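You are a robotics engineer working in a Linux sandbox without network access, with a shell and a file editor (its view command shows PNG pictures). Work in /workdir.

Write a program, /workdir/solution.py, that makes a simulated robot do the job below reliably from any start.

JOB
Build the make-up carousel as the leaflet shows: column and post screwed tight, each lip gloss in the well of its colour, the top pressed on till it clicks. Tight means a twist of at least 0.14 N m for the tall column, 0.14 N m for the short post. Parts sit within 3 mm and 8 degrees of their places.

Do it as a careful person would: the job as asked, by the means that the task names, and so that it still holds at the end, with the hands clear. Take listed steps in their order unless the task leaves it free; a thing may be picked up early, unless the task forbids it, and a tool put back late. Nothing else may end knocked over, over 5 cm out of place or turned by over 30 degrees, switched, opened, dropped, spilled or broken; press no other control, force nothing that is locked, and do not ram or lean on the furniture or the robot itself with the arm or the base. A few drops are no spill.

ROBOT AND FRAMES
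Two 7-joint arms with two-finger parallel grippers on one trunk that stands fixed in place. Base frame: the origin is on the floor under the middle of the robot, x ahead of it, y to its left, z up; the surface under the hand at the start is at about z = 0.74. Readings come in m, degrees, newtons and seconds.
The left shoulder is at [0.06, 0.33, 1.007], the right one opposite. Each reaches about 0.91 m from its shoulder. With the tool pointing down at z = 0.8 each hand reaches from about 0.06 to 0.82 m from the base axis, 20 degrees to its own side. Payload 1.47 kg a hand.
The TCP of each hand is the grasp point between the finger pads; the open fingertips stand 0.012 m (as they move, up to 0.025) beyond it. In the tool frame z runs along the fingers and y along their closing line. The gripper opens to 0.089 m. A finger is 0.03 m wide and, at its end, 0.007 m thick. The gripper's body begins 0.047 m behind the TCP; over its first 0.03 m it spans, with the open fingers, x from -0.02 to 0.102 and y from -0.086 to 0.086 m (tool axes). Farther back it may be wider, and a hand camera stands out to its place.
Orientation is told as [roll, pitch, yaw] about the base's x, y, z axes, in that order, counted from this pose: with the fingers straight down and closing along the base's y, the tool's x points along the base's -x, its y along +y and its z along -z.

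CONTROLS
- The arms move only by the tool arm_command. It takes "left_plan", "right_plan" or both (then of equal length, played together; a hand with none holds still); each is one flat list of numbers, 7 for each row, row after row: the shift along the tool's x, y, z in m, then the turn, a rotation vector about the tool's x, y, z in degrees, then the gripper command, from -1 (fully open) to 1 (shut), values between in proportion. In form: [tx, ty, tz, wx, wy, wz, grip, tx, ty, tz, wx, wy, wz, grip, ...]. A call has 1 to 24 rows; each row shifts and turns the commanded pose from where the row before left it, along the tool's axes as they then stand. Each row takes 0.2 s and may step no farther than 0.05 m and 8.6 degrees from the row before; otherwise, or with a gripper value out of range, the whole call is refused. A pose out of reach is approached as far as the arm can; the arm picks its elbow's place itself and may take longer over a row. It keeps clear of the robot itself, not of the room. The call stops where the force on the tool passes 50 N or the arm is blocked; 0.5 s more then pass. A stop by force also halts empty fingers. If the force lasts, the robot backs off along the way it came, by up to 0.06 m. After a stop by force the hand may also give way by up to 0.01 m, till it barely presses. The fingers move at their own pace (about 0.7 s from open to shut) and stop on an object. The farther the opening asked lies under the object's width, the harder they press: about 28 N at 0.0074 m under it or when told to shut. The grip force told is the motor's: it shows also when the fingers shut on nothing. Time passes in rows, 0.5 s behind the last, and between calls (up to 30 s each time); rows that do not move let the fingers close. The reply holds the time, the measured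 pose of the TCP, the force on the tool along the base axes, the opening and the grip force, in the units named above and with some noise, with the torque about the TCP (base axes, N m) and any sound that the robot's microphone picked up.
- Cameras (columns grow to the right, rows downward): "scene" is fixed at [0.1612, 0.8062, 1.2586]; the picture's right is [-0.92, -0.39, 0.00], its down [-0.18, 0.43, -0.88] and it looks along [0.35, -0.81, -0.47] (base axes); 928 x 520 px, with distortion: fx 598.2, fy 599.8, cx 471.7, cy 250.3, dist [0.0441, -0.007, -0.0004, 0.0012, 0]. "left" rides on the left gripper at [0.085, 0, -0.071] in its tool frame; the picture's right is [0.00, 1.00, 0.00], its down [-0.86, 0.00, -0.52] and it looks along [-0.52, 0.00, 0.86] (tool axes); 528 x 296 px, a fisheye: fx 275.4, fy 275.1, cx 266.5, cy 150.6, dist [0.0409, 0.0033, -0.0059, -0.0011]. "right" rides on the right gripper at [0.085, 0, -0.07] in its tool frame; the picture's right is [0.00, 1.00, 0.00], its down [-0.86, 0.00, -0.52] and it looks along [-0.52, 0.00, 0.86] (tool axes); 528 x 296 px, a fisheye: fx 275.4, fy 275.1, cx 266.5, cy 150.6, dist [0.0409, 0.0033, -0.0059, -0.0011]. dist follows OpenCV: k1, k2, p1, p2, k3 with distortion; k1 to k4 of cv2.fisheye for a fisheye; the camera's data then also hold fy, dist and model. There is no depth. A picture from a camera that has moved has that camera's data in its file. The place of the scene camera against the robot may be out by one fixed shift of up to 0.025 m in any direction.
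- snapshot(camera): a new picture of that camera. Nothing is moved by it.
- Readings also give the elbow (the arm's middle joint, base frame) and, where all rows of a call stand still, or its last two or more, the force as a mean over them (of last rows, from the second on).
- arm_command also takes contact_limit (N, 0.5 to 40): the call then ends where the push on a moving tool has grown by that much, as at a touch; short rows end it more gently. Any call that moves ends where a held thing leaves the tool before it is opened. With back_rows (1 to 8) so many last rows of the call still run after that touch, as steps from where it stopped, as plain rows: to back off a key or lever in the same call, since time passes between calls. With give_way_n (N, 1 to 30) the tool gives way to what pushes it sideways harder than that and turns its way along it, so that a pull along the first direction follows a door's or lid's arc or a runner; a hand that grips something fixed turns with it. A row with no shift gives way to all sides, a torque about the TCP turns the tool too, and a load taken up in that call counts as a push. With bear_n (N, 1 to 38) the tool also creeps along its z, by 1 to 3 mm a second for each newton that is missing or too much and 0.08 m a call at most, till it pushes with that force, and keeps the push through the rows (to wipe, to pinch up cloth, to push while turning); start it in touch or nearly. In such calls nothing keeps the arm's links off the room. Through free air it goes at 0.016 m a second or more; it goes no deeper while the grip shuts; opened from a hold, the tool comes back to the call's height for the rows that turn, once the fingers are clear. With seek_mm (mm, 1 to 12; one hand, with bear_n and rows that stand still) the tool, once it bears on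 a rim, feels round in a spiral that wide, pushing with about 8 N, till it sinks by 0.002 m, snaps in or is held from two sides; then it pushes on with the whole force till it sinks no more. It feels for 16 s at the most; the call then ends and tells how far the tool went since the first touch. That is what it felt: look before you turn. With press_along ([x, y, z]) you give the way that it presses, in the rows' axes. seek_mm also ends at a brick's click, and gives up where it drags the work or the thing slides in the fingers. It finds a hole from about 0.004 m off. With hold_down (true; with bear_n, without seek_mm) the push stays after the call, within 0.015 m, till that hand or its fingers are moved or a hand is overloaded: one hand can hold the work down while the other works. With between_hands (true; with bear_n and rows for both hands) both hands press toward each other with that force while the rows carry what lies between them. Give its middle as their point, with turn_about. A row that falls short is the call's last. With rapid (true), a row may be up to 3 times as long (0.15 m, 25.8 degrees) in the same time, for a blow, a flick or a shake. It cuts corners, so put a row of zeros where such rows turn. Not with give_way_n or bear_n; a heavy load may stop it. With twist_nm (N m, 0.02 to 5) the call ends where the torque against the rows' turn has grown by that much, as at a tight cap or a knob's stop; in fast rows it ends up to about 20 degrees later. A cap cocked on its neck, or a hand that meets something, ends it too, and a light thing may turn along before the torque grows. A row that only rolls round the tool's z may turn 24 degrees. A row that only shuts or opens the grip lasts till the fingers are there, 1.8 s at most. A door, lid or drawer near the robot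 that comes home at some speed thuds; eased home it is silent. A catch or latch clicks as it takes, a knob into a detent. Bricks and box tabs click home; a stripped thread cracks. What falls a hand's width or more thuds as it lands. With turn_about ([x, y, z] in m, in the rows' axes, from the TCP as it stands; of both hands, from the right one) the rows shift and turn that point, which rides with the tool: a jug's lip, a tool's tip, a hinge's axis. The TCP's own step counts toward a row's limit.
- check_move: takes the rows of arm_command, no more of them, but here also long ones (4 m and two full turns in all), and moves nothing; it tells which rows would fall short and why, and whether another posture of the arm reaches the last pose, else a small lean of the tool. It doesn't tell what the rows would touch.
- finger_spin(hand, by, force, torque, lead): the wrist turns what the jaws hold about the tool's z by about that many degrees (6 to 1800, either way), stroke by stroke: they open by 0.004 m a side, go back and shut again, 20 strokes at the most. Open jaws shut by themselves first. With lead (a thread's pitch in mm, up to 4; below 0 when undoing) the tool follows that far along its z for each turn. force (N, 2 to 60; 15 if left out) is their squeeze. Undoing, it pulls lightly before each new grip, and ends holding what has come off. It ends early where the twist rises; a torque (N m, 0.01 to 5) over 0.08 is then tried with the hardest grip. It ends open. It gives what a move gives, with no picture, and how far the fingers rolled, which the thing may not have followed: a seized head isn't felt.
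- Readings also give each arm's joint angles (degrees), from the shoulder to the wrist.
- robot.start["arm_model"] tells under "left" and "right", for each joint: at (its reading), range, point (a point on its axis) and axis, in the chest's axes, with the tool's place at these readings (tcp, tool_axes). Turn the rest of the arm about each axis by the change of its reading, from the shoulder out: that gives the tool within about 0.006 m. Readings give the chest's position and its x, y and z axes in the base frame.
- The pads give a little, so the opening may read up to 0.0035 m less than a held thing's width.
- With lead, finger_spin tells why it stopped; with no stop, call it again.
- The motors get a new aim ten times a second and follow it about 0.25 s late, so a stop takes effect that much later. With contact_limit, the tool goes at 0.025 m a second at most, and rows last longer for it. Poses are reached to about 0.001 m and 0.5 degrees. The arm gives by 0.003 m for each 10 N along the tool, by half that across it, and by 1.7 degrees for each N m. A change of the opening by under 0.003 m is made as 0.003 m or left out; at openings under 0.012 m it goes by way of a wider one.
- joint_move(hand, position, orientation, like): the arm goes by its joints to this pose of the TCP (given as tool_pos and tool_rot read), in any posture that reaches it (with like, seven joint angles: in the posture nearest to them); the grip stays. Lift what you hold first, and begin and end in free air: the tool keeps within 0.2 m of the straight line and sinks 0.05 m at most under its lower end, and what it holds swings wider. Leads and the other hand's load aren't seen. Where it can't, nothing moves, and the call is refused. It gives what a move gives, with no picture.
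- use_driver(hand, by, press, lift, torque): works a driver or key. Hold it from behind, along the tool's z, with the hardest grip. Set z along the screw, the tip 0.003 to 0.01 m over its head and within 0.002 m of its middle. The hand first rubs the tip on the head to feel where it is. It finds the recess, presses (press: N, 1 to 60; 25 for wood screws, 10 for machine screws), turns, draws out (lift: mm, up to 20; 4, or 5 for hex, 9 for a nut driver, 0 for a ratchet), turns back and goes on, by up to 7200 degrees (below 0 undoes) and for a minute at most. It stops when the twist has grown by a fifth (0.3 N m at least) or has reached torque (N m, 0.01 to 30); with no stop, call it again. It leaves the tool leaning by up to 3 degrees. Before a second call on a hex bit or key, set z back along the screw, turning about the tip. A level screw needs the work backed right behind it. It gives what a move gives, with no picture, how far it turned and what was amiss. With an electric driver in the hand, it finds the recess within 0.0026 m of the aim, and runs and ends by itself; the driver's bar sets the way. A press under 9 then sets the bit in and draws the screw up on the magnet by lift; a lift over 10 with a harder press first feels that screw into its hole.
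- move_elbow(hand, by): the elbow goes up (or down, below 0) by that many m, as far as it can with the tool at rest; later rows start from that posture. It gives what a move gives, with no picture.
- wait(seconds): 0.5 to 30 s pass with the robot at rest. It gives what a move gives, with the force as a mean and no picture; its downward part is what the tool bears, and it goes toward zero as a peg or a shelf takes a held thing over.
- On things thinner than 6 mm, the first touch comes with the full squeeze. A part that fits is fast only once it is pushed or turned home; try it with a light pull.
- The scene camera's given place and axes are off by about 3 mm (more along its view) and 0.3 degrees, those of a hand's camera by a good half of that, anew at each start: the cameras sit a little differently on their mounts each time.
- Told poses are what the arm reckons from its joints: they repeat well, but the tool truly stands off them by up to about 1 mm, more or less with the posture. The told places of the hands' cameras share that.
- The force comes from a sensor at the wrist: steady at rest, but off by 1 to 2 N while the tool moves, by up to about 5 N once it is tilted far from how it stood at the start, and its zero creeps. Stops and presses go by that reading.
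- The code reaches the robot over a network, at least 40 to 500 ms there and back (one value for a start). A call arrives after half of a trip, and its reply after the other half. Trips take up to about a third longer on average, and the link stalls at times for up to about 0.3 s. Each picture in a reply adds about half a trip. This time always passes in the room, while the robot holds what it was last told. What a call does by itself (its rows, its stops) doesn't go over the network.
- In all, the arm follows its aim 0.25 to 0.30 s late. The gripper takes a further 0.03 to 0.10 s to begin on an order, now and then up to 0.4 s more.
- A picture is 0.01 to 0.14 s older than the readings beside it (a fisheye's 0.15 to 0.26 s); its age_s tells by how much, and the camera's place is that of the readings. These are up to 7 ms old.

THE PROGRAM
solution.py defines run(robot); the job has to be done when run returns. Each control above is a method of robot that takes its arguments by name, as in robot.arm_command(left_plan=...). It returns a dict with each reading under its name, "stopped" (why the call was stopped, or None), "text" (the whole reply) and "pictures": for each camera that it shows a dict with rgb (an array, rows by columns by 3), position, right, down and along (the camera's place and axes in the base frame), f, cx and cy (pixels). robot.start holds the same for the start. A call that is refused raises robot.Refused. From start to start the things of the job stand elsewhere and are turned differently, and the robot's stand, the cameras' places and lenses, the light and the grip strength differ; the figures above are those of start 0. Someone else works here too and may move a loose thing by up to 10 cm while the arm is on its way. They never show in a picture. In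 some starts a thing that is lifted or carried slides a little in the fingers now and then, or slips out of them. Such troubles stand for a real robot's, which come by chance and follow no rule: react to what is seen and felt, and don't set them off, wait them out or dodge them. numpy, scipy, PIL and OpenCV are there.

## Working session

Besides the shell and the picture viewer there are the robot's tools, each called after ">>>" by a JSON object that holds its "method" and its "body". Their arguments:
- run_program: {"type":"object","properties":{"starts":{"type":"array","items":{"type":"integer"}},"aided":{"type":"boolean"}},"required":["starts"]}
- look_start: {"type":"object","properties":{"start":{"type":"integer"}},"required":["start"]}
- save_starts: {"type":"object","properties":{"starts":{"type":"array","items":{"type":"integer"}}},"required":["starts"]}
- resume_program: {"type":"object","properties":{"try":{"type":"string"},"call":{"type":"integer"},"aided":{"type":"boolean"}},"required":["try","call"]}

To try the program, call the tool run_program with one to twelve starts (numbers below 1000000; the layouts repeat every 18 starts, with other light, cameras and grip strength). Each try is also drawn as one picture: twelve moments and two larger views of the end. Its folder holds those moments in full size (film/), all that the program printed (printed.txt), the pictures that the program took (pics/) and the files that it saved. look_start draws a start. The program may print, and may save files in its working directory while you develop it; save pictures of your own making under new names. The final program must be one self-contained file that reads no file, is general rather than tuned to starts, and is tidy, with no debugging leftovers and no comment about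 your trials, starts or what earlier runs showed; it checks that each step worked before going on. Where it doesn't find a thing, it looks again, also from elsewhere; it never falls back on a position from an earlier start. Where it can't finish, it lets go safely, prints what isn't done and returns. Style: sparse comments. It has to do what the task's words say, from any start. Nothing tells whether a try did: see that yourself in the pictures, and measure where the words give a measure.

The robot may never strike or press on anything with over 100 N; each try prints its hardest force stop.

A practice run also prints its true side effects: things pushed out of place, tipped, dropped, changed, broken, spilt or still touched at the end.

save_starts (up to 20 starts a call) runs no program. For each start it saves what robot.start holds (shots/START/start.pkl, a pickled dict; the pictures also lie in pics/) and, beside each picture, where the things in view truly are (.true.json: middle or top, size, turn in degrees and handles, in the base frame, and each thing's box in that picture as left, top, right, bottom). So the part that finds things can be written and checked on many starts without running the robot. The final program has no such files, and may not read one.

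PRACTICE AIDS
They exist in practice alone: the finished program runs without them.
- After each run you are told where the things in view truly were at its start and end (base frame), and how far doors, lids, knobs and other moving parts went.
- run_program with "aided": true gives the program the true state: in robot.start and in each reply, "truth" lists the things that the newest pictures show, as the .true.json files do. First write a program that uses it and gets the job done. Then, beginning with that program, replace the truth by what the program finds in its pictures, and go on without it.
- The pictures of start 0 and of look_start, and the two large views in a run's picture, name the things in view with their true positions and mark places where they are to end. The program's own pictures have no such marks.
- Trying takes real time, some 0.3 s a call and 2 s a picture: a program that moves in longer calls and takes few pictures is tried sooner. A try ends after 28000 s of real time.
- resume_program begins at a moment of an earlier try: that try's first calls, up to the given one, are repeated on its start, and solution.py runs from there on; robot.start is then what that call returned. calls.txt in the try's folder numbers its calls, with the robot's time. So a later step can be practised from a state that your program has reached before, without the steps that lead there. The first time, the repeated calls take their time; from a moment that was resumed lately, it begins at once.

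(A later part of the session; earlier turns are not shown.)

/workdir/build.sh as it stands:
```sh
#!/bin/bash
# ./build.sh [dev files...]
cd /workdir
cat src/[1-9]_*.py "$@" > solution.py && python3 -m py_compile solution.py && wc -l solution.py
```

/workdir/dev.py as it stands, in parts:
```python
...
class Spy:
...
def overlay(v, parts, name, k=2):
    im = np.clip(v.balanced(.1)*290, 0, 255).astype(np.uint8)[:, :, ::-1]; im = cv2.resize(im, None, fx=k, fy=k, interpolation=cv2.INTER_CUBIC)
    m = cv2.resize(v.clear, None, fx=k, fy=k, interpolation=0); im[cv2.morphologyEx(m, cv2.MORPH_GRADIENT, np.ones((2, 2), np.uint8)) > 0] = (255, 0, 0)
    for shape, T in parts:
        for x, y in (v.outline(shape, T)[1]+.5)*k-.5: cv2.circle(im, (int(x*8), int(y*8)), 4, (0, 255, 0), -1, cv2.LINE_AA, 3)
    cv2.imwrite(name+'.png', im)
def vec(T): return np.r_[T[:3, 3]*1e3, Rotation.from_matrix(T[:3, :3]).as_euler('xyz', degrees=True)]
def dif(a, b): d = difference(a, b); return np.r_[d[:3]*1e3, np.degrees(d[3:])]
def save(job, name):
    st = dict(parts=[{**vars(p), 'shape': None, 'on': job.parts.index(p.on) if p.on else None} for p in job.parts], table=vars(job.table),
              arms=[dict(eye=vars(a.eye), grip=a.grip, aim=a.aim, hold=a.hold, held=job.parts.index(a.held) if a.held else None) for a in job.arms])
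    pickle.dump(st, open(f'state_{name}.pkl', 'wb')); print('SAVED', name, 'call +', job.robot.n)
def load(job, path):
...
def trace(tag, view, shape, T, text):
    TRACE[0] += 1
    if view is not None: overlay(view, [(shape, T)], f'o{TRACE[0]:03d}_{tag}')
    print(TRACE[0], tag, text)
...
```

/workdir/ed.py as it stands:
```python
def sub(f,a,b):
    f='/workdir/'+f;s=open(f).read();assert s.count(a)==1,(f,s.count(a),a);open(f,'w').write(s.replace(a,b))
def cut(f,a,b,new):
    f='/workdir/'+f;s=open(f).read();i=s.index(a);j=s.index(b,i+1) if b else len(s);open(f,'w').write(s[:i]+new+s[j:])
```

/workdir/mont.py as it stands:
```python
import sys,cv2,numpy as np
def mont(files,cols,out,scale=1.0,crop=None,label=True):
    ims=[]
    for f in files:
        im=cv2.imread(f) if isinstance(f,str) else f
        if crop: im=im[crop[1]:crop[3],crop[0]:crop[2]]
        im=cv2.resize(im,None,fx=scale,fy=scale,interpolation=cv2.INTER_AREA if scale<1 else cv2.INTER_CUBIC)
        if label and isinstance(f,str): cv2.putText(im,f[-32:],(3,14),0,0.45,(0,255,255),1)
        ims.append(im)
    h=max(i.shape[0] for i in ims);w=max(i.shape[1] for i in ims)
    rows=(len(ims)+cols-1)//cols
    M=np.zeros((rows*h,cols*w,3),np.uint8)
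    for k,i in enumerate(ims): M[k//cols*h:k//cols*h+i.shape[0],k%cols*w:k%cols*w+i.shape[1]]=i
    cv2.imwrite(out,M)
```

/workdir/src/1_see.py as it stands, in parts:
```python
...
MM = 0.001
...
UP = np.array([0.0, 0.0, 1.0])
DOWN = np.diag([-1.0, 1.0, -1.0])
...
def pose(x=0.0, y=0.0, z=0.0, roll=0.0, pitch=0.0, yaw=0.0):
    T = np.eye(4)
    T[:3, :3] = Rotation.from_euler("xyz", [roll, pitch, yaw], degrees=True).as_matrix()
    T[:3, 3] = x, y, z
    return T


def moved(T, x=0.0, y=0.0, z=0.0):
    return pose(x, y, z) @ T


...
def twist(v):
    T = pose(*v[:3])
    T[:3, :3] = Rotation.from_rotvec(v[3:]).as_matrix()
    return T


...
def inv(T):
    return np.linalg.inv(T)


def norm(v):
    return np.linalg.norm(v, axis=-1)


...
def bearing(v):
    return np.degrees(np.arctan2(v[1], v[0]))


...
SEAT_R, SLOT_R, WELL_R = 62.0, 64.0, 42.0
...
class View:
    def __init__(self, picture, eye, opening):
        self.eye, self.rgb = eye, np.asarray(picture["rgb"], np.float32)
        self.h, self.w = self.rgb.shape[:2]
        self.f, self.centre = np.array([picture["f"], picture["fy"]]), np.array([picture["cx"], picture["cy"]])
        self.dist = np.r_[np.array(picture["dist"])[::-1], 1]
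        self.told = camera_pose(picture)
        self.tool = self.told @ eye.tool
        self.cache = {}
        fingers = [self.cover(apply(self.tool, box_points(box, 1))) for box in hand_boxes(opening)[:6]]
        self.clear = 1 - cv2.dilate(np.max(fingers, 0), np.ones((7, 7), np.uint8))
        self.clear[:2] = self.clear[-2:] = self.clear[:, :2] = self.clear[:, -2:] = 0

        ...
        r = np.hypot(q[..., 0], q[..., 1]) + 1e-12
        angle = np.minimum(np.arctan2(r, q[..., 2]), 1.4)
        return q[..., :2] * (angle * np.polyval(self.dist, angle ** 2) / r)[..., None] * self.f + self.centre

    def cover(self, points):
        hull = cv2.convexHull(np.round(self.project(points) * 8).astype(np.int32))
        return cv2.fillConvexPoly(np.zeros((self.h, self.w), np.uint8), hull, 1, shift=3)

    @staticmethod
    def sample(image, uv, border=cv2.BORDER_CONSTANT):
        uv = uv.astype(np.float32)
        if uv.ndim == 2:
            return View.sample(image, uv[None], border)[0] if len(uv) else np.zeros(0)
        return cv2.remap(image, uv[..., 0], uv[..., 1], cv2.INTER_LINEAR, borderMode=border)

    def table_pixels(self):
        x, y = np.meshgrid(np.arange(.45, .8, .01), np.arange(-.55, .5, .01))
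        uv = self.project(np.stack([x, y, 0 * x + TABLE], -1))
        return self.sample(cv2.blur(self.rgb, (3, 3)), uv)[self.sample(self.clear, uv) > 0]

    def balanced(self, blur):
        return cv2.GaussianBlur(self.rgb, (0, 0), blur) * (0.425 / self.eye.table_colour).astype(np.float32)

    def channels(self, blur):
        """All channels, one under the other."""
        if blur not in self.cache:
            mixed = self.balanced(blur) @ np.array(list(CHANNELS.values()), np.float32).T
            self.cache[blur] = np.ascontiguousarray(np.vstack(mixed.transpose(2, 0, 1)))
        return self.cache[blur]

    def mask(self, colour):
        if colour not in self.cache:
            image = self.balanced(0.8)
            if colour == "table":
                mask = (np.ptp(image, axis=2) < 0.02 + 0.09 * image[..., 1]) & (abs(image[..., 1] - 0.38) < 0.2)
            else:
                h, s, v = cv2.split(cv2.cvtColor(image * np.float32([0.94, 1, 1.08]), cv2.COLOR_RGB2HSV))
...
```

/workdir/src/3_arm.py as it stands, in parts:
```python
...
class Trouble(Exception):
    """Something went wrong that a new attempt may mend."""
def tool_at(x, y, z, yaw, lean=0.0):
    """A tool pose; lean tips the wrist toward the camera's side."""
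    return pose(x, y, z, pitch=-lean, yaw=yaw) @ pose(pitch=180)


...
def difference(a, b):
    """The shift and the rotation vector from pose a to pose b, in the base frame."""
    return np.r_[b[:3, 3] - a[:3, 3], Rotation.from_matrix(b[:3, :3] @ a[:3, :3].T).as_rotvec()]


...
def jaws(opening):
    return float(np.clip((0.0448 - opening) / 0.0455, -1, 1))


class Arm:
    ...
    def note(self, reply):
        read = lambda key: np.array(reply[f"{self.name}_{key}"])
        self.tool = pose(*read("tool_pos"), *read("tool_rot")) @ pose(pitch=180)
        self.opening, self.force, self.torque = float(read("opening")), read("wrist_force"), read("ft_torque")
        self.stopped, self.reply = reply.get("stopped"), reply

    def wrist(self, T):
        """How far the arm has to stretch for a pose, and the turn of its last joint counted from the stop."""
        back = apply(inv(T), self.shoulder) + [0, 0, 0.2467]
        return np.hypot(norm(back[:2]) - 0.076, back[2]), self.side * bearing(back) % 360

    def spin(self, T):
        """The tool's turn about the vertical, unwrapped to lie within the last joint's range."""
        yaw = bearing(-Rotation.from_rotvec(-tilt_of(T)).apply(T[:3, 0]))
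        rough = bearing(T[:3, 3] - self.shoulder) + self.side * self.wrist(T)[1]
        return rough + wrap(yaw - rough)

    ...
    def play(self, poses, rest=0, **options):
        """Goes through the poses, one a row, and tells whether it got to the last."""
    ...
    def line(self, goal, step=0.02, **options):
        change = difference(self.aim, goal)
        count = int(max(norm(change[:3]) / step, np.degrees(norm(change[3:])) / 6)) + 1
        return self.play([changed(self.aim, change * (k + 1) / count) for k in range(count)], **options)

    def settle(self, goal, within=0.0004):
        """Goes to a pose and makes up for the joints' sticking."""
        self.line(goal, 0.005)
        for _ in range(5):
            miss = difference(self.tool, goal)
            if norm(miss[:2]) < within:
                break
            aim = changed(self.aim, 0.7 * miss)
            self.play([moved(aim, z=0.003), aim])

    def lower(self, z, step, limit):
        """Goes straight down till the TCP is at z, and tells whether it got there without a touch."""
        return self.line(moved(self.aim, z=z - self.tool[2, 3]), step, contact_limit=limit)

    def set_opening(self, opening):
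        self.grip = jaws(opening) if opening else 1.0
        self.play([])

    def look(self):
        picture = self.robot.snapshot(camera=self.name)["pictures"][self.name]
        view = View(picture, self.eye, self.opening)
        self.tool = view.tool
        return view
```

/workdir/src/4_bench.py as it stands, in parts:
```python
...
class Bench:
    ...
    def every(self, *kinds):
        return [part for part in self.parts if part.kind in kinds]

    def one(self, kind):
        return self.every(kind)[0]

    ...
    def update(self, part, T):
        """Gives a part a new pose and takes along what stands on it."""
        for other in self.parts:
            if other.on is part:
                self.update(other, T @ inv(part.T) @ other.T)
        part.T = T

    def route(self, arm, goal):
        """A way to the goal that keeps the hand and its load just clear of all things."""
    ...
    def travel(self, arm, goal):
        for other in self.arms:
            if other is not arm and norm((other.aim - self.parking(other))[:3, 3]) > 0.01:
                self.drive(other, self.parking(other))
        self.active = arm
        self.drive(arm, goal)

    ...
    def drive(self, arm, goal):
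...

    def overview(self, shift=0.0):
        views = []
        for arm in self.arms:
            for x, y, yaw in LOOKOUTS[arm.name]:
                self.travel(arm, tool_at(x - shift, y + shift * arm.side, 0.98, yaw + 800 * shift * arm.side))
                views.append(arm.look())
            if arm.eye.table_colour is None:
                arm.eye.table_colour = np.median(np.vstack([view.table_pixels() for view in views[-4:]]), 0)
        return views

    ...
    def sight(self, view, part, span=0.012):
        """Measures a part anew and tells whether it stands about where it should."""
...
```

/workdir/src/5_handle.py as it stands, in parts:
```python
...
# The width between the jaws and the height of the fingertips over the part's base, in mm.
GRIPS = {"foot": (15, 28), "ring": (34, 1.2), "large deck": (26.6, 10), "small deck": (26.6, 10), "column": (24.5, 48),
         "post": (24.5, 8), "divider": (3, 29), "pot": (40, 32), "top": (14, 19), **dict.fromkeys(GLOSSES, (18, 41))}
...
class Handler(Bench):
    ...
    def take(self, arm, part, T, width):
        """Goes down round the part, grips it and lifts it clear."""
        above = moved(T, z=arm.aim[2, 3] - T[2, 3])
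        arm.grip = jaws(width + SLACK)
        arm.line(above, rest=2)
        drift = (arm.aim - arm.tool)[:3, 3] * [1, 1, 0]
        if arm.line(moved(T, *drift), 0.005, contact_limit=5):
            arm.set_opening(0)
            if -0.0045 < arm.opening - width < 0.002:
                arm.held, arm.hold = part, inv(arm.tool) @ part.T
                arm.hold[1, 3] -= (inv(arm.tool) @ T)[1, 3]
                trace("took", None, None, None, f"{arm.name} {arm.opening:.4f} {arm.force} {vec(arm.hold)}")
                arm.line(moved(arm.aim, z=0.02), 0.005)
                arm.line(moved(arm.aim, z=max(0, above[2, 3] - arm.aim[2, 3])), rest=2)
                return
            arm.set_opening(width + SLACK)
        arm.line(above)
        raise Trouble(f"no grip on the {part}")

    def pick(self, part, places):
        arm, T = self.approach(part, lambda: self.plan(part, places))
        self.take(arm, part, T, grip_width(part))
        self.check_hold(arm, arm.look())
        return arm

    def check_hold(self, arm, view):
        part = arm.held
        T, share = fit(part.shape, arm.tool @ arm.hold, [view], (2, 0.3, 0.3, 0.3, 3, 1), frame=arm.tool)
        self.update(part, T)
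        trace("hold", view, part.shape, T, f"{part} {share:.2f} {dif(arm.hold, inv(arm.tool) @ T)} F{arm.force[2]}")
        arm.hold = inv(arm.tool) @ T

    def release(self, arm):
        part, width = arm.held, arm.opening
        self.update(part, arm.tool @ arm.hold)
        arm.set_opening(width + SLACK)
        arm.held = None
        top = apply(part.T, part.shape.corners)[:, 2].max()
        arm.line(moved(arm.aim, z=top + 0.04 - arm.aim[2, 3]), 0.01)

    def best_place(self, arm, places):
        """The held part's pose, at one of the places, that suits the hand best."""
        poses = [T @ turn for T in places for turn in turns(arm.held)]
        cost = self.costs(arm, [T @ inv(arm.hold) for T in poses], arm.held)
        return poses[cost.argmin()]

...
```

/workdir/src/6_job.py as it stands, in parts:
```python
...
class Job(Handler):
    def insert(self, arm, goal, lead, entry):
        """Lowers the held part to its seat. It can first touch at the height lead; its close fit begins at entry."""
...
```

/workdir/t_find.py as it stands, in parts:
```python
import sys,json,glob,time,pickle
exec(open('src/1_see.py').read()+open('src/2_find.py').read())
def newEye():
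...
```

View /workdir/v/a.png

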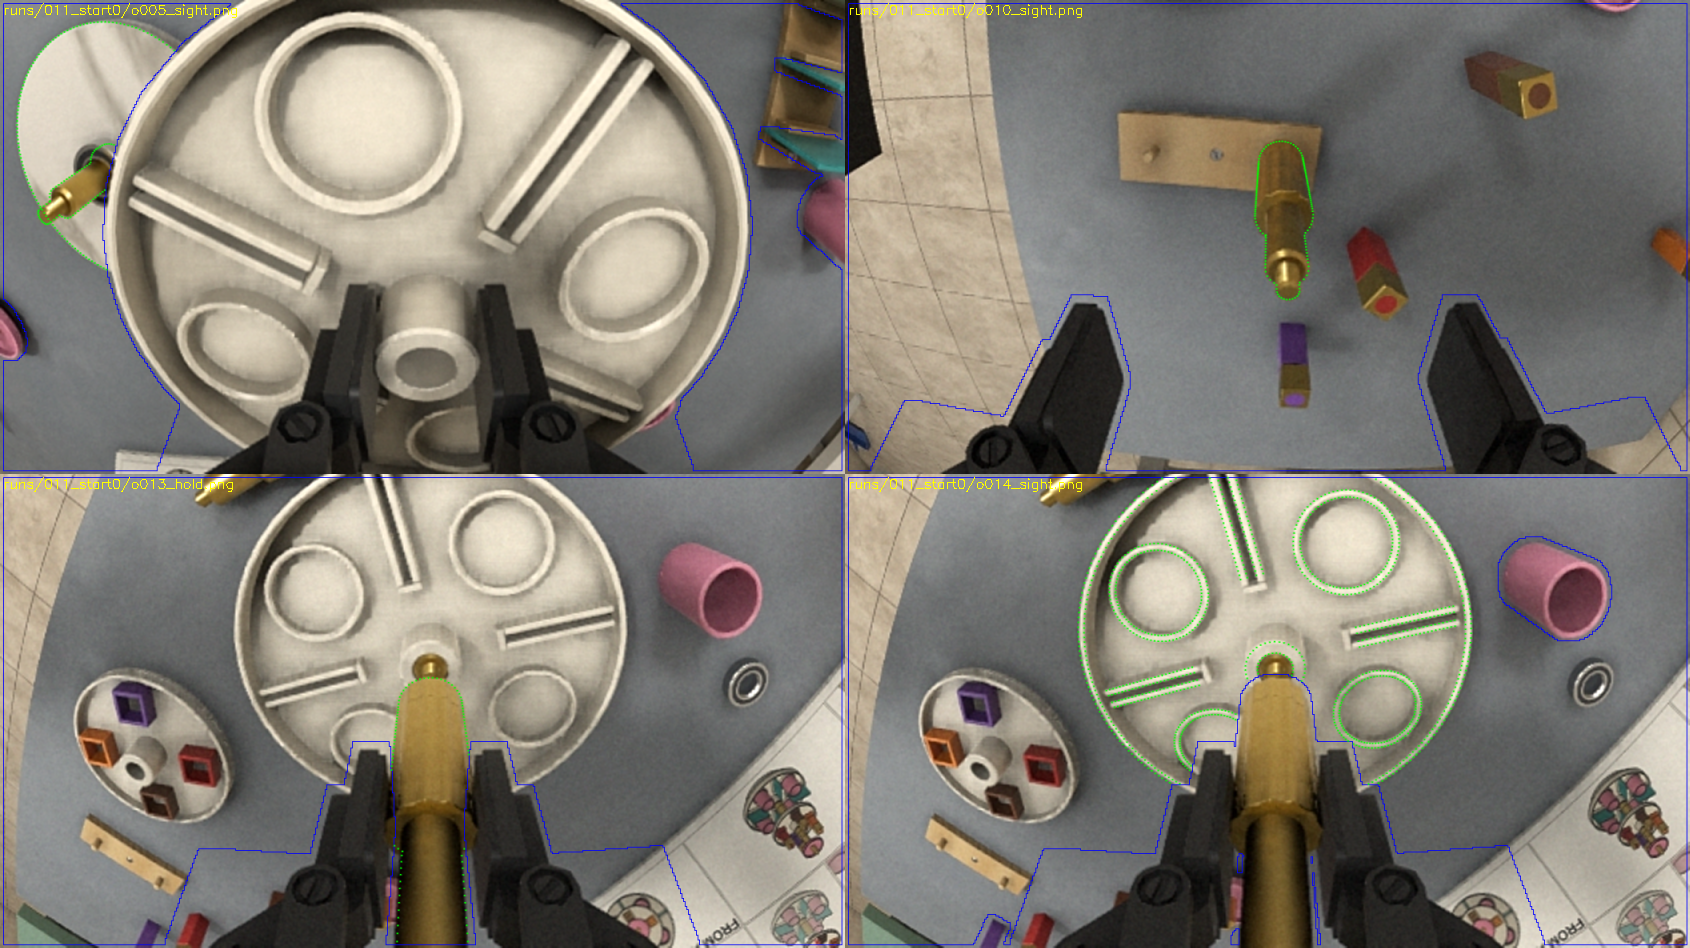

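```bash
cd /workdir
cat > x.py <<'E'
def run(robot):
    b = Job(Spy(robot)); load(b, '012_start0/state_on.pkl')
    arm = b.arms[1]; z0 = arm.tool[2,3]
    for k in range(5):
        r = b.robot.finger_spin(hand='right', by=360, force=30, torque=0.1, lead=1.25)
        arm.note(r); arm.aim = arm.tool; arm.grip = jaws(arm.opening)
        print(k, (arm.tool[2,3]-z0)*1e3, arm.stopped)
        if 'twist' in r['text'] : break
    overlay(arm.look(), [], 'end')
E
./build.sh dev.py x.py
```

```text
1125 solution.py
```

>>> {"method": "resume_program", "body": {"try": "012_start0", "call": 182}}

```text
start 0: the program ran to its end; ended at 505 s after 7 calls; force stops 0; side effects: none; picture: runs/013_start0/film.png
truly, at the start (base frame, m): carousel foot middle [0.654, -0.098, 0.773], turned 70.0 degrees; bearing ring middle [0.729, 0.044, 0.744], turned 96.0 degrees; bearing ring middle [0.515, -0.083, 0.744], turned 84.0 degrees; divider middle [0.428, 0.28, 0.768], turned -90.0 degrees; brush pot middle [0.696, 0.21, 0.763], turned 48.0 degrees; divider middle [0.461, 0.28, 0.768], turned -90.0 degrees; brush pot middle [0.637, 0.05, 0.763], turned -124.0 degrees; divider middle [0.5, 0.28, 0.768], turned -90.0 degrees; brush pot middle [0.58, 0.331, 0.763], turned -92.0 degrees; divider middle [0.536, 0.28, 0.768], turned -90.0 degrees; brush pot middle [0.455, 0.426, 0.763], turned -126.0 degrees; lip gloss middle [0.574, -0.476, 0.771], turned -118.0 degrees; lip gloss middle [0.538, -0.555, 0.771], turned -88.0 degrees; lip gloss middle [0.827, -0.445, 0.771], turned 4.0 degrees; lip gloss middle [0.43, -0.131, 0.771], turned 28.0 degrees; large deck middle [0.48, 0.12, 0.754], turned -80.0 degrees
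truly, at the end (base frame, m): carousel foot middle [0.551, -0.076, 0.773], turned 100.0 degrees; bearing ring middle [0.729, 0.044, 0.744], turned 96.0 degrees; divider middle [0.428, 0.28, 0.768], turned -90.0 degrees; brush pot middle [0.696, 0.21, 0.763], turned 48.0 degrees; divider middle [0.461, 0.28, 0.768], turned -90.0 degrees; brush pot middle [0.637, 0.05, 0.763], turned -124.0 degrees; divider middle [0.5, 0.28, 0.768], turned -90.0 degrees; brush pot middle [0.58, 0.331, 0.763], turned -92.0 degrees; divider middle [0.536, 0.28, 0.768], turned -90.0 degrees; brush pot middle [0.455, 0.426, 0.763], turned -126.0 degrees; lip gloss middle [0.574, -0.476, 0.771], turned -118.0 degrees; lip gloss middle [0.538, -0.555, 0.771], turned -88.0 degrees; lip gloss middle [0.619, -0.359, 0.771], turned 28.0 degrees; large deck middle [0.551, -0.077, 0.779], turned -124.0 degrees; small deck middle [0.456, -0.275, 0.754], turned 33.0 degrees; tall column middle [0.551, -0.076, 0.852], turned -41.0 degrees
0 -1.9000000000000128 None
1 -3.5000000000000586 None
2 -4.8000000000000265 None
3 -6.60000000000005 the twist at the wrist rose to the torque asked for
```

```bash
cd /workdir && cut -c1-630 runs/013_start0/log.txt | tail -7
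```

```text
1 snapshot {'camera': 'left'}
2 snapshot {'camera': 'right'}
3 finger_spin {'hand': 'right', 'by': 360, 'force': 30, 'torque': 0.1, 'lead': 1.25} 406.5 [0.551, -0.0752, 0.8696] [0.7, 1.1, 131.1] [0.0, 0.1, 0.2] [-0.03, 0.01, 0.01] 0.038 [66.4, 29.2, -44.7, 104.0, 22.7, 56.9, 61.5] fingers rolled: 360.0 strokes: 3
4 finger_spin {'hand': 'right', 'by': 360, 'force': 30, 'torque': 0.1, 'lead': 1.25} 436.7 [0.5515, -0.0754, 0.868] [0.7, 1.0, 130.9] [0.2, 0.0, -0.2] [0.0, 0.06, 0.01] 0.0376 [50.0, 24.1, -25.2, 104.6, 10.9, 54.3, 69.4] fingers rolled: 360.0 strokes: 4
5 finger_spin {'hand': 'right', 'by': 360, 'force': 30, 'torque': 0.1, 'lead': 1.25} 467.1 [0.5512, -0.0752, 0.8667] [0.7, 1.1, 131.0] [0.2, -0.1, -0.2] [0.0, 0.03, 0.01] 0.0376 [41.4, 22.8, -15.3, 104.9, 5.8, 53.5, 72.8] fingers rolled: 360.0 strokes: 4
6 finger_spin {'hand': 'right', 'by': 360, 'force': 30, 'torque': 0.1, 'lead': 1.25} 503.7 [0.5506, -0.0753, 0.8649] [1.0, 1.2, 152.0] [0.0, 0.1, -0.2] [-0.02, 0.01, 0.0] 0.038 [33.6, 22.1, -6.3, 105.5, 1.0, 52.7, 55.2] fingers rolled: 314.0 strokes: 5 stopped: the twist at the wrist rose to the torque asked for
7 snapshot {'camera': 'right'}
```

```bash
cd /workdir
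cat > x.py <<'E'
def run(robot):
    b = Job(Spy(robot)); load(b, '012_start0/state_on.pkl')
    arm = b.arms[1]; arm.aim = arm.tool; arm.grip = jaws(.038)
    T = tool_at(*arm.tool[:3,3], arm.spin(arm.tool)+90)
    arm.line(T); arm.set_opening(0)
    out = []
    for k in range(12):
        arm.line(arm.aim @ pose(yaw=3), rest=3); out.append((round(arm.spin(arm.tool)), arm.torque[2], arm.force[2]))
    print(*('%d %.2f %.0f;' % o for o in out)); out = []
    arm.line(moved(arm.aim, z=-.004), .001)
    for k in range(25):
        arm.line(arm.aim @ pose(yaw=3), rest=3); out.append((round(arm.spin(arm.tool)), arm.torque[2], arm.force[2]))
    print(*('%d %.2f %.0f;' % o for o in out))
    arm.line(moved(arm.aim, z=-.004), .001); out = []
    for k in range(15):
        arm.line(arm.aim @ pose(yaw=3), rest=3); out.append((round(arm.spin(arm.tool)), arm.torque[2], arm.force[2]))
    print(*('%d %.2f %.0f;' % o for o in out))
E
./build.sh dev.py x.py
```

```text
1133 solution.py
```

>>> {"method": "resume_program", "body": {"try": "013_start0", "call": 189}}

```text
start 0: the program ran to its end; ended at 612 s after 58 calls; force stops 0; side effects: ut car column is still touched; picture: runs/014_start0/film.png
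truly, at the start (base frame, m): carousel foot middle [0.654, -0.098, 0.773], turned 70.0 degrees; bearing ring middle [0.729, 0.044, 0.744], turned 96.0 degrees; bearing ring middle [0.515, -0.083, 0.744], turned 84.0 degrees; divider middle [0.428, 0.28, 0.768], turned -90.0 degrees; brush pot middle [0.696, 0.21, 0.763], turned 48.0 degrees; divider middle [0.461, 0.28, 0.768], turned -90.0 degrees; brush pot middle [0.637, 0.05, 0.763], turned -124.0 degrees; divider middle [0.5, 0.28, 0.768], turned -90.0 degrees; brush pot middle [0.58, 0.331, 0.763], turned -92.0 degrees; divider middle [0.536, 0.28, 0.768], turned -90.0 degrees; brush pot middle [0.455, 0.426, 0.763], turned -126.0 degrees; lip gloss middle [0.574, -0.476, 0.771], turned -118.0 degrees; lip gloss middle [0.538, -0.555, 0.771], turned -88.0 degrees; lip gloss middle [0.827, -0.445, 0.771], turned 4.0 degrees; lip gloss middle [0.43, -0.131, 0.771], turned 28.0 degrees; large deck middle [0.48, 0.12, 0.754], turned -80.0 degrees
truly, at the end (base frame, m): carousel foot middle [0.551, -0.071, 0.773], turned 92.0 degrees; bearing ring middle [0.729, 0.044, 0.744], turned 96.0 degrees; divider middle [0.428, 0.28, 0.768], turned -90.0 degrees; brush pot middle [0.696, 0.21, 0.763], turned 48.0 degrees; divider middle [0.461, 0.28, 0.768], turned -90.0 degrees; brush pot middle [0.637, 0.05, 0.763], turned -124.0 degrees; divider middle [0.5, 0.28, 0.768], turned -90.0 degrees; brush pot middle [0.58, 0.331, 0.763], turned -92.0 degrees; divider middle [0.536, 0.28, 0.768], turned -90.0 degrees; brush pot middle [0.455, 0.426, 0.763], turned -126.0 degrees; lip gloss middle [0.574, -0.476, 0.771], turned -118.0 degrees; lip gloss middle [0.538, -0.555, 0.771], turned -88.0 degrees; large deck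 middle [0.551, -0.072, 0.779], turned -132.0 degrees; small deck middle [0.456, -0.275, 0.754], turned 33.0 degrees; tall column middle [0.551, -0.071, 0.852], turned -65.0 degrees; short post middle [0.426, -0.065, 0.753], turned 156.0 degrees
-121 0.18 0; -124 0.22 0; -127 0.25 0; -130 0.22 -0; -133 0.24 0; -136 0.29 0; -138 0.35 -0; -141 0.40 -0; -145 0.31 0; -148 0.30 0; -151 0.27 -0; -154 0.22 0;
-157 0.18 6; -160 0.25 6; -163 0.33 6; -166 0.44 4; -169 0.32 4; -172 0.30 4; -175 0.27 5; -178 0.21 4; -181 0.24 4; -184 0.32 5; -187 0.36 5; -190 0.34 3; -193 0.33 3; -196 0.29 3; -199 0.20 3; -202 0.19 3; -205 0.25 4; -208 0.34 4; -211 0.40 4; -213 0.38 5; -216 0.34 4; -220 0.30 5; -223 0.26 5; -226 0.23 5; -229 0.30 5;
-232 0.27 11; -234 0.51 11; -238 0.38 10; -241 0.45 11; -244 0.40 10; -247 0.39 11; -249 0.34 12; -253 0.36 12; -256 0.43 11; -258 0.49 12; -261 0.47 11; -264 0.44 10; -268 0.39 12; -271 0.36 10; -274 0.31 11;
```

```bash
cd /workdir && grep -v '\]$' runs/014_start0/log.txt | cut -c1-330 | tail -7
```

```text
1 snapshot {'camera': 'left'}
2 snapshot {'camera': 'right'}
```

```bash
cd /workdir
python3 - <<'E'
from ed import *
sub('src/5_handle.py','''                arm.held, arm.hold = part, inv(arm.tool) @ part.T
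                arm.hold[1, 3] -= (inv(arm.tool) @ T)[1, 3]
''','''                miss = difference(np.eye(4), inv(arm.tool) @ T) * [1, 0, 1, 0, 1, 0]
                arm.held, arm.hold = part, twist(miss) @ inv(T) @ part.T
''')
sub('src/5_handle.py','''                arm.line(moved(arm.aim, z=0.02), 0.005)
''','''                arm.line(moved(arm.aim, *0.02 * (part.T[:3, 2] if part.upright else UP)), 0.005)
''')
sub('src/5_handle.py','''        arm.hold = inv(arm.tool) @ T

''','''
''')
sub('src/5_handle.py','''        self.update(part, T)
        trace("hold"''','''        self.update(part, arm.tool @ arm.hold)
        trace("hold"''')
sub('src/5_handle.py','"large deck": (26.6, 10), "small deck": (26.6, 10)','"large deck": (28, 10), "small deck": (28, 10)')
E
cat > x.py <<'E'
def run(robot):
    b = Job(Spy(robot)); load(b, '012_start0/state_on.pkl')
    foot, deck, col = b.one('foot'), b.one('large deck'), b.one('column')
    arm = b.arms[1]; arm.aim = arm.tool; arm.grip = jaws(.038); arm.held = None
    col.T = foot.T @ pose(z=.054); col.on = foot
    arm.line(moved(arm.aim, z=.08))
    for kind, R, a0, entry in (('divider', SLOT_R, 0, .010), ('pot', SEAT_R, 45, .008)):
        part = b.every(kind)[1]
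        seats = lambda: [deck.T @ pose(yaw=a0+90*k) @ pose(R*MM, 0, .004) for k in range(4)]
        arm = b.pick(part, seats())
        rel = inv(deck.T) @ b.best_place(arm, seats())
        goal = lambda: deck.T @ rel @ inv(arm.hold)
        b.travel(arm, moved(goal(), z=.02))
        v = arm.look(); b.check_hold(arm, v); b.sight(v, deck)
        save(b, kind)
        for dx, dy in [(0,0),(0,.7),(0,-.7),(.7,0),(-.7,0),(0,1.4),(0,-1.4),(1.4,0),(-1.4,0),(0,0),(0,0)]:
            g = goal()
            arm.settle(moved(g @ pose(dx*MM, dy*MM), z=.016 if kind=='divider' else .011), .0003); pre = (inv(g) @ arm.tool)[:2, 3]*1e3
            arm.lower(g[2,3]+entry-.005, .0007, 3.5)
            print((dx, dy), 'pre', pre, 'HIT' if arm.stopped else 'IN ', (inv(g) @ arm.tool)[:2, 3]*1e3, 'z%.1f' % dif(g, arm.tool)[2], 'F', arm.force, end=' ')
            arm.line(moved(arm.aim, z=.02-(arm.aim-g)[2, 3]), .005, rest=2)
            v = arm.look(); b.update(part, arm.tool @ arm.hold); T = deck.T; tr = globals()['trace']; globals()['trace'] = lambda *a: 0; b.sight(v, deck); globals()['trace'] = tr; print('deck', dif(T, deck.T)[[0,1,5]])
        b.check_hold(arm, arm.look())
        print(b.insert(arm, goal(), entry+.004, entry))
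        b.release(arm); part.on = deck
    save(b, 'two')
E
./build.sh dev.py x.py
```

```text
1141 solution.py
```

>>> {"method": "resume_program", "body": {"try": "013_start0", "call": 189}}

```text
start 0: the program crashed; ended at 534 s after 15 calls; force stops 0; side effects: ut car divider2 is still touched; picture: runs/015_start0/film.png
truly, at the start (base frame, m): carousel foot middle [0.654, -0.098, 0.773], turned 70.0 degrees; bearing ring middle [0.729, 0.044, 0.744], turned 96.0 degrees; bearing ring middle [0.515, -0.083, 0.744], turned 84.0 degrees; divider middle [0.428, 0.28, 0.768], turned -90.0 degrees; brush pot middle [0.696, 0.21, 0.763], turned 48.0 degrees; divider middle [0.461, 0.28, 0.768], turned -90.0 degrees; brush pot middle [0.637, 0.05, 0.763], turned -124.0 degrees; divider middle [0.5, 0.28, 0.768], turned -90.0 degrees; brush pot middle [0.58, 0.331, 0.763], turned -92.0 degrees; divider middle [0.536, 0.28, 0.768], turned -90.0 degrees; brush pot middle [0.455, 0.426, 0.763], turned -126.0 degrees; lip gloss middle [0.574, -0.476, 0.771], turned -118.0 degrees; lip gloss middle [0.538, -0.555, 0.771], turned -88.0 degrees; lip gloss middle [0.827, -0.445, 0.771], turned 4.0 degrees; lip gloss middle [0.43, -0.131, 0.771], turned 28.0 degrees; large deck middle [0.48, 0.12, 0.754], turned -80.0 degrees
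truly, at the end (base frame, m): carousel foot middle [0.551, -0.076, 0.773], turned 100.0 degrees; bearing ring middle [0.729, 0.044, 0.744], turned 96.0 degrees; divider middle [0.428, 0.28, 0.768], turned -90.0 degrees; brush pot middle [0.696, 0.21, 0.763], turned 48.0 degrees; divider middle [0.461, 0.28, 0.768], turned -90.0 degrees; brush pot middle [0.637, 0.05, 0.763], turned -124.0 degrees; divider middle [0.516, -0.072, 0.922], turned -119.0 degrees; brush pot middle [0.58, 0.331, 0.763], turned -92.0 degrees; divider middle [0.536, 0.28, 0.768], turned -90.0 degrees; brush pot middle [0.455, 0.426, 0.763], turned -126.0 degrees; lip gloss middle [0.574, -0.476, 0.771], turned -118.0 degrees; lip gloss middle [0.538, -0.555, 0.771], turned -88.0 degrees; lip gloss middle [0.827, -0.445, 0.771], turned 4.0 degrees; lip gloss middle [0.619, -0.359, 0.771], turned 28.0 degrees; large deck middle [0.551, -0.077, 0.779], turned -124.0 degrees; small deck middle [0.456, -0.275, 0.754], turned 33.0 degrees
1 sight divider 0.66 [-2.3 -1.9  0.   0.   3.9 -0.3]
2 took left 0.0028 [-0.2 -0.4 -0.4] [  -9.9    0.    53.  -180.    -0.1 -180. ]
3 hold divider 1.00 [-1.   0.  -0.1  0.  -0.6  0.5] F-0.8
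Traceback (most recent call last):
  File "solution.py", line 1128, in run
    b.travel(arm, moved(goal(), z=.02))
    ~~~~~~~~^^^^^^^^^^^^^^^^^^^^^^^^^^^
  File "solution.py", line 813, in travel
    self.drive(arm, goal)
    ~~~~~~~~~~^^^^^^^^^^^
  File "solution.py", line 827, in drive
    raise Trouble(f"the {arm.name} arm didn't get there ({arm.stopped})")
<run_path>.Trouble: the left arm didn't get there (None)
```

```bash
cd /workdir && cut -c1-420 runs/015_start0/log.txt | tail -12; python3 -c "
from mont import mont
import glob
mont(sorted(glob.glob('runs/015_start0/o*.png')),2,'v/a.png',0.7)
"
```

```text
4 arm_command {'right_plan': 22} 513.3 [0.3188, -0.5192, 1.051] [-0.2, 0.0, -70.3] [0.1, 0.5, -0.3] [-0.08, 0.03, 0.01] 0.038 [25.1, -46.8, -41.5, 129.7, -29.1, 89.2, -115.3]
5 arm_command {'left_plan': 14} 517.1 [0.5009, 0.2723, 0.8295] [0.0, 0.2, 90.5] [-0.2, -0.5, -0.2] [0.07, -0.02, 0.01] 0.0888 [109.7, -76.3, -84.8, 126.3, -75.8, 85.9, -33.4]
6 snapshot {'camera': 'left'}
7 arm_command {'left_plan': 3} 519.6 [0.5023, 0.2704, 0.8295] [4.0, -0.1, 90.4] [0.2, -0.5, -0.4] [0.06, 0.03, 0.0] 0.0148 [112.8, -75.7, -85.6, 122.2, -72.4, 88.4, -34.6]
8 arm_command {'left_plan': 7, 'contact_limit': 5} 522.0 [0.5015, 0.27, 0.7986] [4.0, -0.1, 90.5] [0.0, -0.5, -0.5] [0.06, 0.0, -0.01] 0.0148 [113.1, -77.8, -89.3, 123.2, -76.0, 86.3, -34.0]
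9 arm_command {'left_plan': 1} 523.4 [0.5015, 0.27, 0.7989] [4.0, -0.1, 90.5] [-0.2, -0.4, -0.4] [0.04, -0.03, 0.0] 0.0028 [113.1, -77.8, -89.2, 123.2, -76.0, 86.3, -34.0]
10 arm_command {'left_plan': 5} 525.5 [0.5032, 0.2701, 0.8195] [3.9, -0.1, 90.4] [0.0, -0.5, -0.9] [0.07, 0.0, -0.01] 0.0028 [113.0, -76.3, -86.9, 122.4, -73.6, 87.6, -34.5]
11 arm_command {'left_plan': 3} 527.2 [0.5029, 0.2699, 0.8295] [4.0, -0.1, 90.5] [-0.2, -0.6, -0.8] [0.08, -0.02, 0.0] 0.0028 [113.0, -75.6, -85.7, 122.1, -72.3, 88.3, -34.6]
12 snapshot {'camera': 'left'}
13 arm_command {'left_plan': 19} 531.5 [0.5111, -0.0793, 0.9528] [-0.3, 0.5, 61.3] [0.2, -0.4, -0.6] [0.04, 0.02, 0.0] 0.0028 [175.1, -66.8, -87.1, 77.3, -67.7, 97.0, -44.2] left hand out of reach, approached as far as the arm can: row 12 (row 12: joint 1 at its end (1 is at the shoulder); short by 0.014 m and 1.0 degrees)
14 arm_command {'left_plan': 9} 532.7 [0.5108, -0.08, 0.9531] [-0.2, 0.4, 60.9] [0.2, -0.4, -0.4] [0.05, 0.03, -0.01] 0.0028 [175.3, -63.2, -91.4, 77.3, -63.3, 94.1, -45.8] left hand out of reach, approached as far as the arm can: row 1 (row 1: joint 1 at its end (1 is at the shoulder); short by 0.008 m and 1.0 degrees)
15 arm_command {'left_plan': 9} 534.0 [0.5112, -0.0798, 0.9527] [-0.2, 0.5, 60.9] [0.1, -0.5, -0.6] [0.06, 0.01, 0.0] 0.0028 [175.3, -61.9, -93.0, 77.4, -61.7, 92.9, -46.4] left hand out of reach, approached as far as the arm can: row 1 (row 1: joint 1 at its end (1 is at the shoulder); short by 0.009 m and 1.0 degrees)
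```

View /workdir/v/a.png

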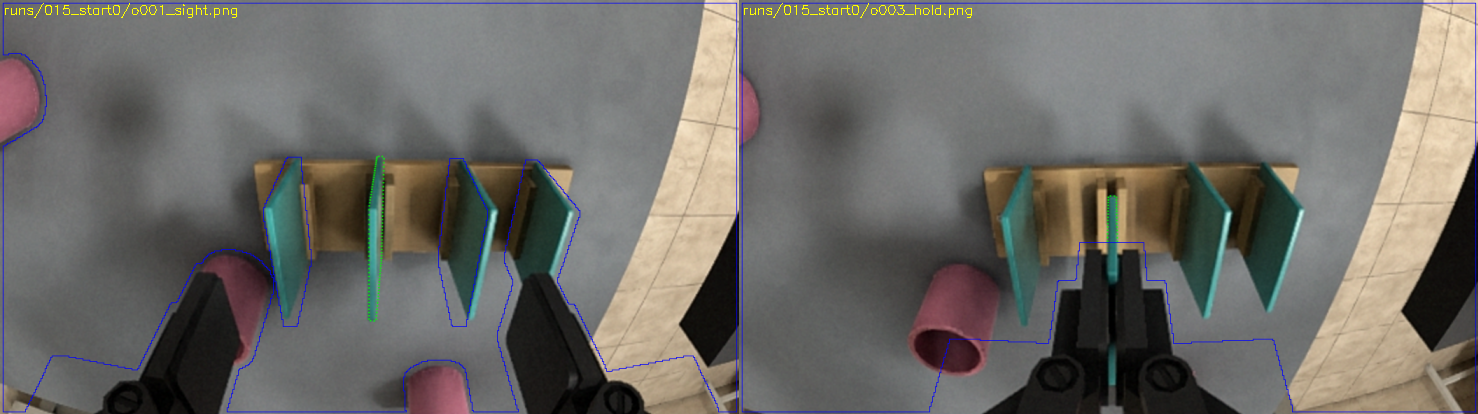

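```bash
cd /workdir && cat > x.py <<'E'
def run(robot):
    b = Job(Spy(robot))
    a = b.arms[0]
    q = lambda: np.round(a.reply['left_joint angles']).astype(int).tolist()
    def jm(T, like):
        R = T @ pose(pitch=180)
        t = a.reply['time']
        r = b.robot.joint_move(hand='left', position=T[:3,3].tolist(), orientation=vec(R)[3:].tolist(), like=like)
        a.note(r); a.aim = T; print('JM', q(), dif(T, a.tool), round(r['time']-t))
    b.drive(b.arms[1], tool_at(.42,-.68,1.05,-135)); print(b.arms[1].reply['right_joint angles'])
    jm(tool_at(.42,.68,1.05,135), [-60,20,20,100,0,60,-90])
    for p in [(.43,.28,.87,90),(.5,-.05,.97,0),(.43,.28,.87,270),(.6,-.08,.97,180),(.36,.42,.87,60),(.55,0,.97,290),(.36,.42,.87,340),(.55,0,.97,90),(.42,.68,1.05,135),(.36,.2,.87,20),(.6,-.08,.97,180),(.7,.3,.87,180),(.36,.3,.87,180),(.6,-.08,.97,180)]:
        try: b.drive(a, tool_at(*p))
        except Trouble as e: print(e)
        print(p, q(), np.round(a.reply['left_elbow'], 2))
    jm(tool_at(.6,-.08,1.0,180), [40,20,0,100,0,60,0])
    jm(tool_at(.6,-.08,1.0,180), [170,-50,-120,100,0,60,0])
    jm(tool_at(.6,-.08,1.0,180), [40,20,0,100,0,60,0])
E
./build.sh dev.py x.py
```

```text
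1133 solution.py
```

>>> {"method": "run_program", "body": {"starts": [0]}}

```text
start 0: the program ran to its end; ended at 95 s after 23 calls; force stops 0; side effects: none; picture: runs/016_start0/film.png
truly, at the start (base frame, m): carousel foot middle [0.654, -0.098, 0.773], turned 70.0 degrees; bearing ring middle [0.729, 0.044, 0.744], turned 96.0 degrees; bearing ring middle [0.515, -0.083, 0.744], turned 84.0 degrees; divider middle [0.428, 0.28, 0.768], turned -90.0 degrees; brush pot middle [0.696, 0.21, 0.763], turned 48.0 degrees; divider middle [0.461, 0.28, 0.768], turned -90.0 degrees; brush pot middle [0.637, 0.05, 0.763], turned -124.0 degrees; divider middle [0.5, 0.28, 0.768], turned -90.0 degrees; brush pot middle [0.58, 0.331, 0.763], turned -92.0 degrees; divider middle [0.536, 0.28, 0.768], turned -90.0 degrees; brush pot middle [0.455, 0.426, 0.763], turned -126.0 degrees; lip gloss middle [0.574, -0.476, 0.771], turned -118.0 degrees; lip gloss middle [0.538, -0.555, 0.771], turned -88.0 degrees; lip gloss middle [0.827, -0.445, 0.771], turned 4.0 degrees; lip gloss middle [0.43, -0.131, 0.771], turned 28.0 degrees; large deck middle [0.48, 0.12, 0.754], turned -80.0 degrees
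truly, at the end (base frame, m): carousel foot middle [0.654, -0.098, 0.773], turned 70.0 degrees; bearing ring middle [0.729, 0.044, 0.744], turned 96.0 degrees; bearing ring middle [0.515, -0.083, 0.744], turned 84.0 degrees; divider middle [0.428, 0.28, 0.768], turned -90.0 degrees; brush pot middle [0.696, 0.21, 0.763], turned 48.0 degrees; divider middle [0.461, 0.28, 0.768], turned -90.0 degrees; brush pot middle [0.637, 0.05, 0.763], turned -124.0 degrees; divider middle [0.5, 0.28, 0.768], turned -90.0 degrees; brush pot middle [0.58, 0.331, 0.763], turned -92.0 degrees; divider middle [0.536, 0.28, 0.768], turned -90.0 degrees; brush pot middle [0.455, 0.426, 0.763], turned -126.0 degrees; lip gloss middle [0.574, -0.476, 0.771], turned -118.0 degrees; lip gloss middle [0.538, -0.555, 0.771], turned -88.0 degrees; lip gloss middle [0.827, -0.445, 0.771], turned 4.0 degrees; lip gloss middle [0.43, -0.131, 0.771], turned 28.0 degrees; large deck middle [0.48, 0.12, 0.754], turned -80.0 degrees
[63.5, -28.1, -90.3, 96.8, -28.3, 83.8, -68.5]
JM [-58, 4, 14, 98, -1, 77, -89] [ 0.1  0.6  0.6  0.1 -0.2 -0.3] 8
(0.43, 0.28, 0.87, 90) [-33, -13, 41, 145, 12, 46, -92] [0.1 0.3 1.3]
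(0.5, -0.05, 0.97, 0) [0, 32, 55, 87, -27, 75, -123] [0.2 0.3 1.2]
(0.43, 0.28, 0.87, 270) [-28, -12, 35, 145, 10, 45, 90] [0.1 0.3 1.3]
(0.6, -0.08, 0.97, 180) [21, 54, 42, 42, -33, 91, 48] [0.3 0.2 1.1]
(0.36, 0.42, 0.87, 60) [-125, 60, 113, 152, -56, 73, -92] [-0.   0.6  1.2]
(0.55, 0, 0.97, 290) [-107, -34, 126, 84, 28, 76, 127] [0.2 0.2 1.2]
(0.36, 0.42, 0.87, 340) [-144, 36, 127, 155, -35, 54, 171] [-0.   0.5  1.3]
(0.55, 0, 0.97, 90) [-16, 52, 80, 82, -51, 88, -27] [0.3 0.3 1.2]
(0.42, 0.68, 1.05, 135) [-109, 60, 109, 94, -58, 105, -50] [0.  0.6 1.2]
(0.36, 0.2, 0.87, 20) [-76, 73, 109, 148, -65, 85, -86] [0.2 0.6 1.1]
(0.6, -0.08, 0.97, 180) [18, 59, 57, 41, -46, 95, 52] [0.3 0.2 1.1]
(0.7, 0.3, 0.87, 180) [-35, 56, 61, 76, -48, 76, 27] [0.3 0.4 1.1]
(0.36, 0.3, 0.87, 180) [-114, 47, 120, 155, -46, 63, 42] [0.  0.5 1.2]
(0.6, -0.08, 0.97, 180) [19, 56, 49, 42, -39, 92, 50] [0.3 0.2 1.1]
JM [36, 56, 2, 27, -2, 97, 38] [ 0.  -0.6 -0.9 -0.1  0.2  0. ] 2
JM [42, 57, -21, 27, 18, 98, 33] [-0.1  0.3 -1.3 -0.   0.3  0.1] 2
JM [37, 55, 2, 29, -1, 96, 38] [ 0.   0.   0.   0.2 -0.1  0. ] 2
```

```bash
cd /workdir
python3 - <<'E'
from ed import *
sub('src/3_arm.py','''        self.stopped, self.reply = reply.get("stopped"), reply
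''','''        self.reply = reply
        self.stopped = reply.get("stopped") or ("out of reach" if "out of reach" in reply["text"] else None)
''')
sub('src/3_arm.py','''    def settle(''','''    def swing(self, goal):
        """Goes by the joints into the posture with the elbow up and the shoulder leaning forward."""
        angles = Rotation.from_matrix(goal[:3, :3] @ DOWN).as_euler("xyz", degrees=True)
        like = [-bearing(goal[:3, 3] - self.shoulder) - 15 * self.side, 20, 15 * self.side, 100, 0, 70,
                self.wrist(goal)[1] - 180]
        try:
            self.note(self.robot.joint_move(hand=self.name, position=goal[:3, 3].tolist(), orientation=angles.tolist(),
                                            like=[float(angle) for angle in like]))
            self.aim = self.tool if self.stopped else goal
        except self.robot.Refused:
            pass

    def settle(''')
cut('src/4_bench.py','    @staticmethod\n    def parking','    def overview','''    @staticmethod
    def parking(arm):
        return tool_at(0.42, 0.66 * arm.side, 1.05, 110 * arm.side)

    def drive(self, arm, goal):
        for attempt in range(3):
            legs = self.route(arm, goal)
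            if all(arm.play(leg, rest=2 * (leg is legs[-1])) for leg in legs):
                if norm(difference(arm.tool, goal) * [1, 1, 1, .1, .1, .1]) < 0.004:
                    return
                arm.aim = arm.tool
            elif "lost" in arm.stopped:
                break
            else:
                arm.line(moved(arm.aim, z=0.03))
                high = tool_at(0.53, 0.25 * arm.side, 1.1, 135 * arm.side)
                if all(arm.play(leg) for leg in self.route(arm, high)):
                    arm.swing(high)
        raise Trouble(f"the {arm.name} arm didn't get there ({arm.stopped})")

''')
sub('src/4_bench.py','''        views = []
        for shift in (0.0, 0.05):''','''        for arm in self.arms:
            arm.line(moved(arm.aim, z=max(0, 1.05 - arm.aim[2, 3])))
            arm.swing(self.parking(arm))
        views = []
        for shift in (0.0, 0.05):''')
sub('src/1_see.py','np.ones((7, 7), np.uint8))','np.ones((7, 7) if opening > 0.06 else (2, 2), np.uint8))')
sub('x.py',"def run(robot):","def run0(robot):")
E
cat > x.py <<'E'
def run(robot):
    b = Job(Spy(robot)); load(b, '012_start0/state_on.pkl')
    foot, deck, col = b.one('foot'), b.one('large deck'), b.one('column')
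    arm = b.arms[1]; arm.aim = arm.tool; arm.grip = jaws(.038); arm.held = None
    col.T = foot.T @ pose(z=.054); col.on = foot
    arm.line(moved(arm.aim, z=.08)); b.drive(arm, b.parking(arm)); b.arms[0].swing(b.parking(b.arms[0]))
    for kind, R, a0, entry in (('divider', SLOT_R, 0, .010), ('pot', SEAT_R, 45, .008)):
        part = b.every(kind)[1]
        seats = lambda: [deck.T @ pose(yaw=a0+90*k) @ pose(R*MM, 0, .004) for k in range(4)]
        arm = b.pick(part, seats())
        rel = inv(deck.T) @ b.best_place(arm, seats())
        goal = lambda: deck.T @ rel @ inv(arm.hold)
        b.travel(arm, moved(goal(), z=.02))
        v = arm.look(); b.check_hold(arm, v); b.sight(v, deck)
        save(b, kind)
        for dx, dy in [(0,0),(0,.7),(0,-.7),(.7,0),(-.7,0),(0,1.4),(0,-1.4),(1.4,0),(-1.4,0),(0,0),(0,0)]:
            g = goal()
            arm.settle(moved(g @ pose(dx*MM, dy*MM), z=.016 if kind=='divider' else .011), .0003); pre = (inv(g) @ arm.tool)[:2, 3]*1e3
            arm.lower(g[2,3]+entry-.005, .0007, 3.5)
            print((dx, dy), 'pre', pre, 'HIT' if arm.stopped else 'IN ', (inv(g) @ arm.tool)[:2, 3]*1e3, 'z%.1f' % dif(g, arm.tool)[2], 'F', arm.force, end=' ')
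            arm.line(moved(arm.aim, z=.02-(arm.aim-g)[2, 3]), .005, rest=2)
            v = arm.look(); b.update(part, arm.tool @ arm.hold); T = deck.T; tr = globals()['trace']; globals()['trace'] = lambda *a: 0; b.sight(v, deck); globals()['trace'] = tr; print('deck', dif(T, deck.T)[[0,1,5]])
        b.check_hold(arm, arm.look())
        print(b.insert(arm, goal(), entry+.004, entry))
        b.release(arm); part.on = deck
    save(b, 'two')
E
./build.sh dev.py x.py
```

```text
1163 solution.py
```

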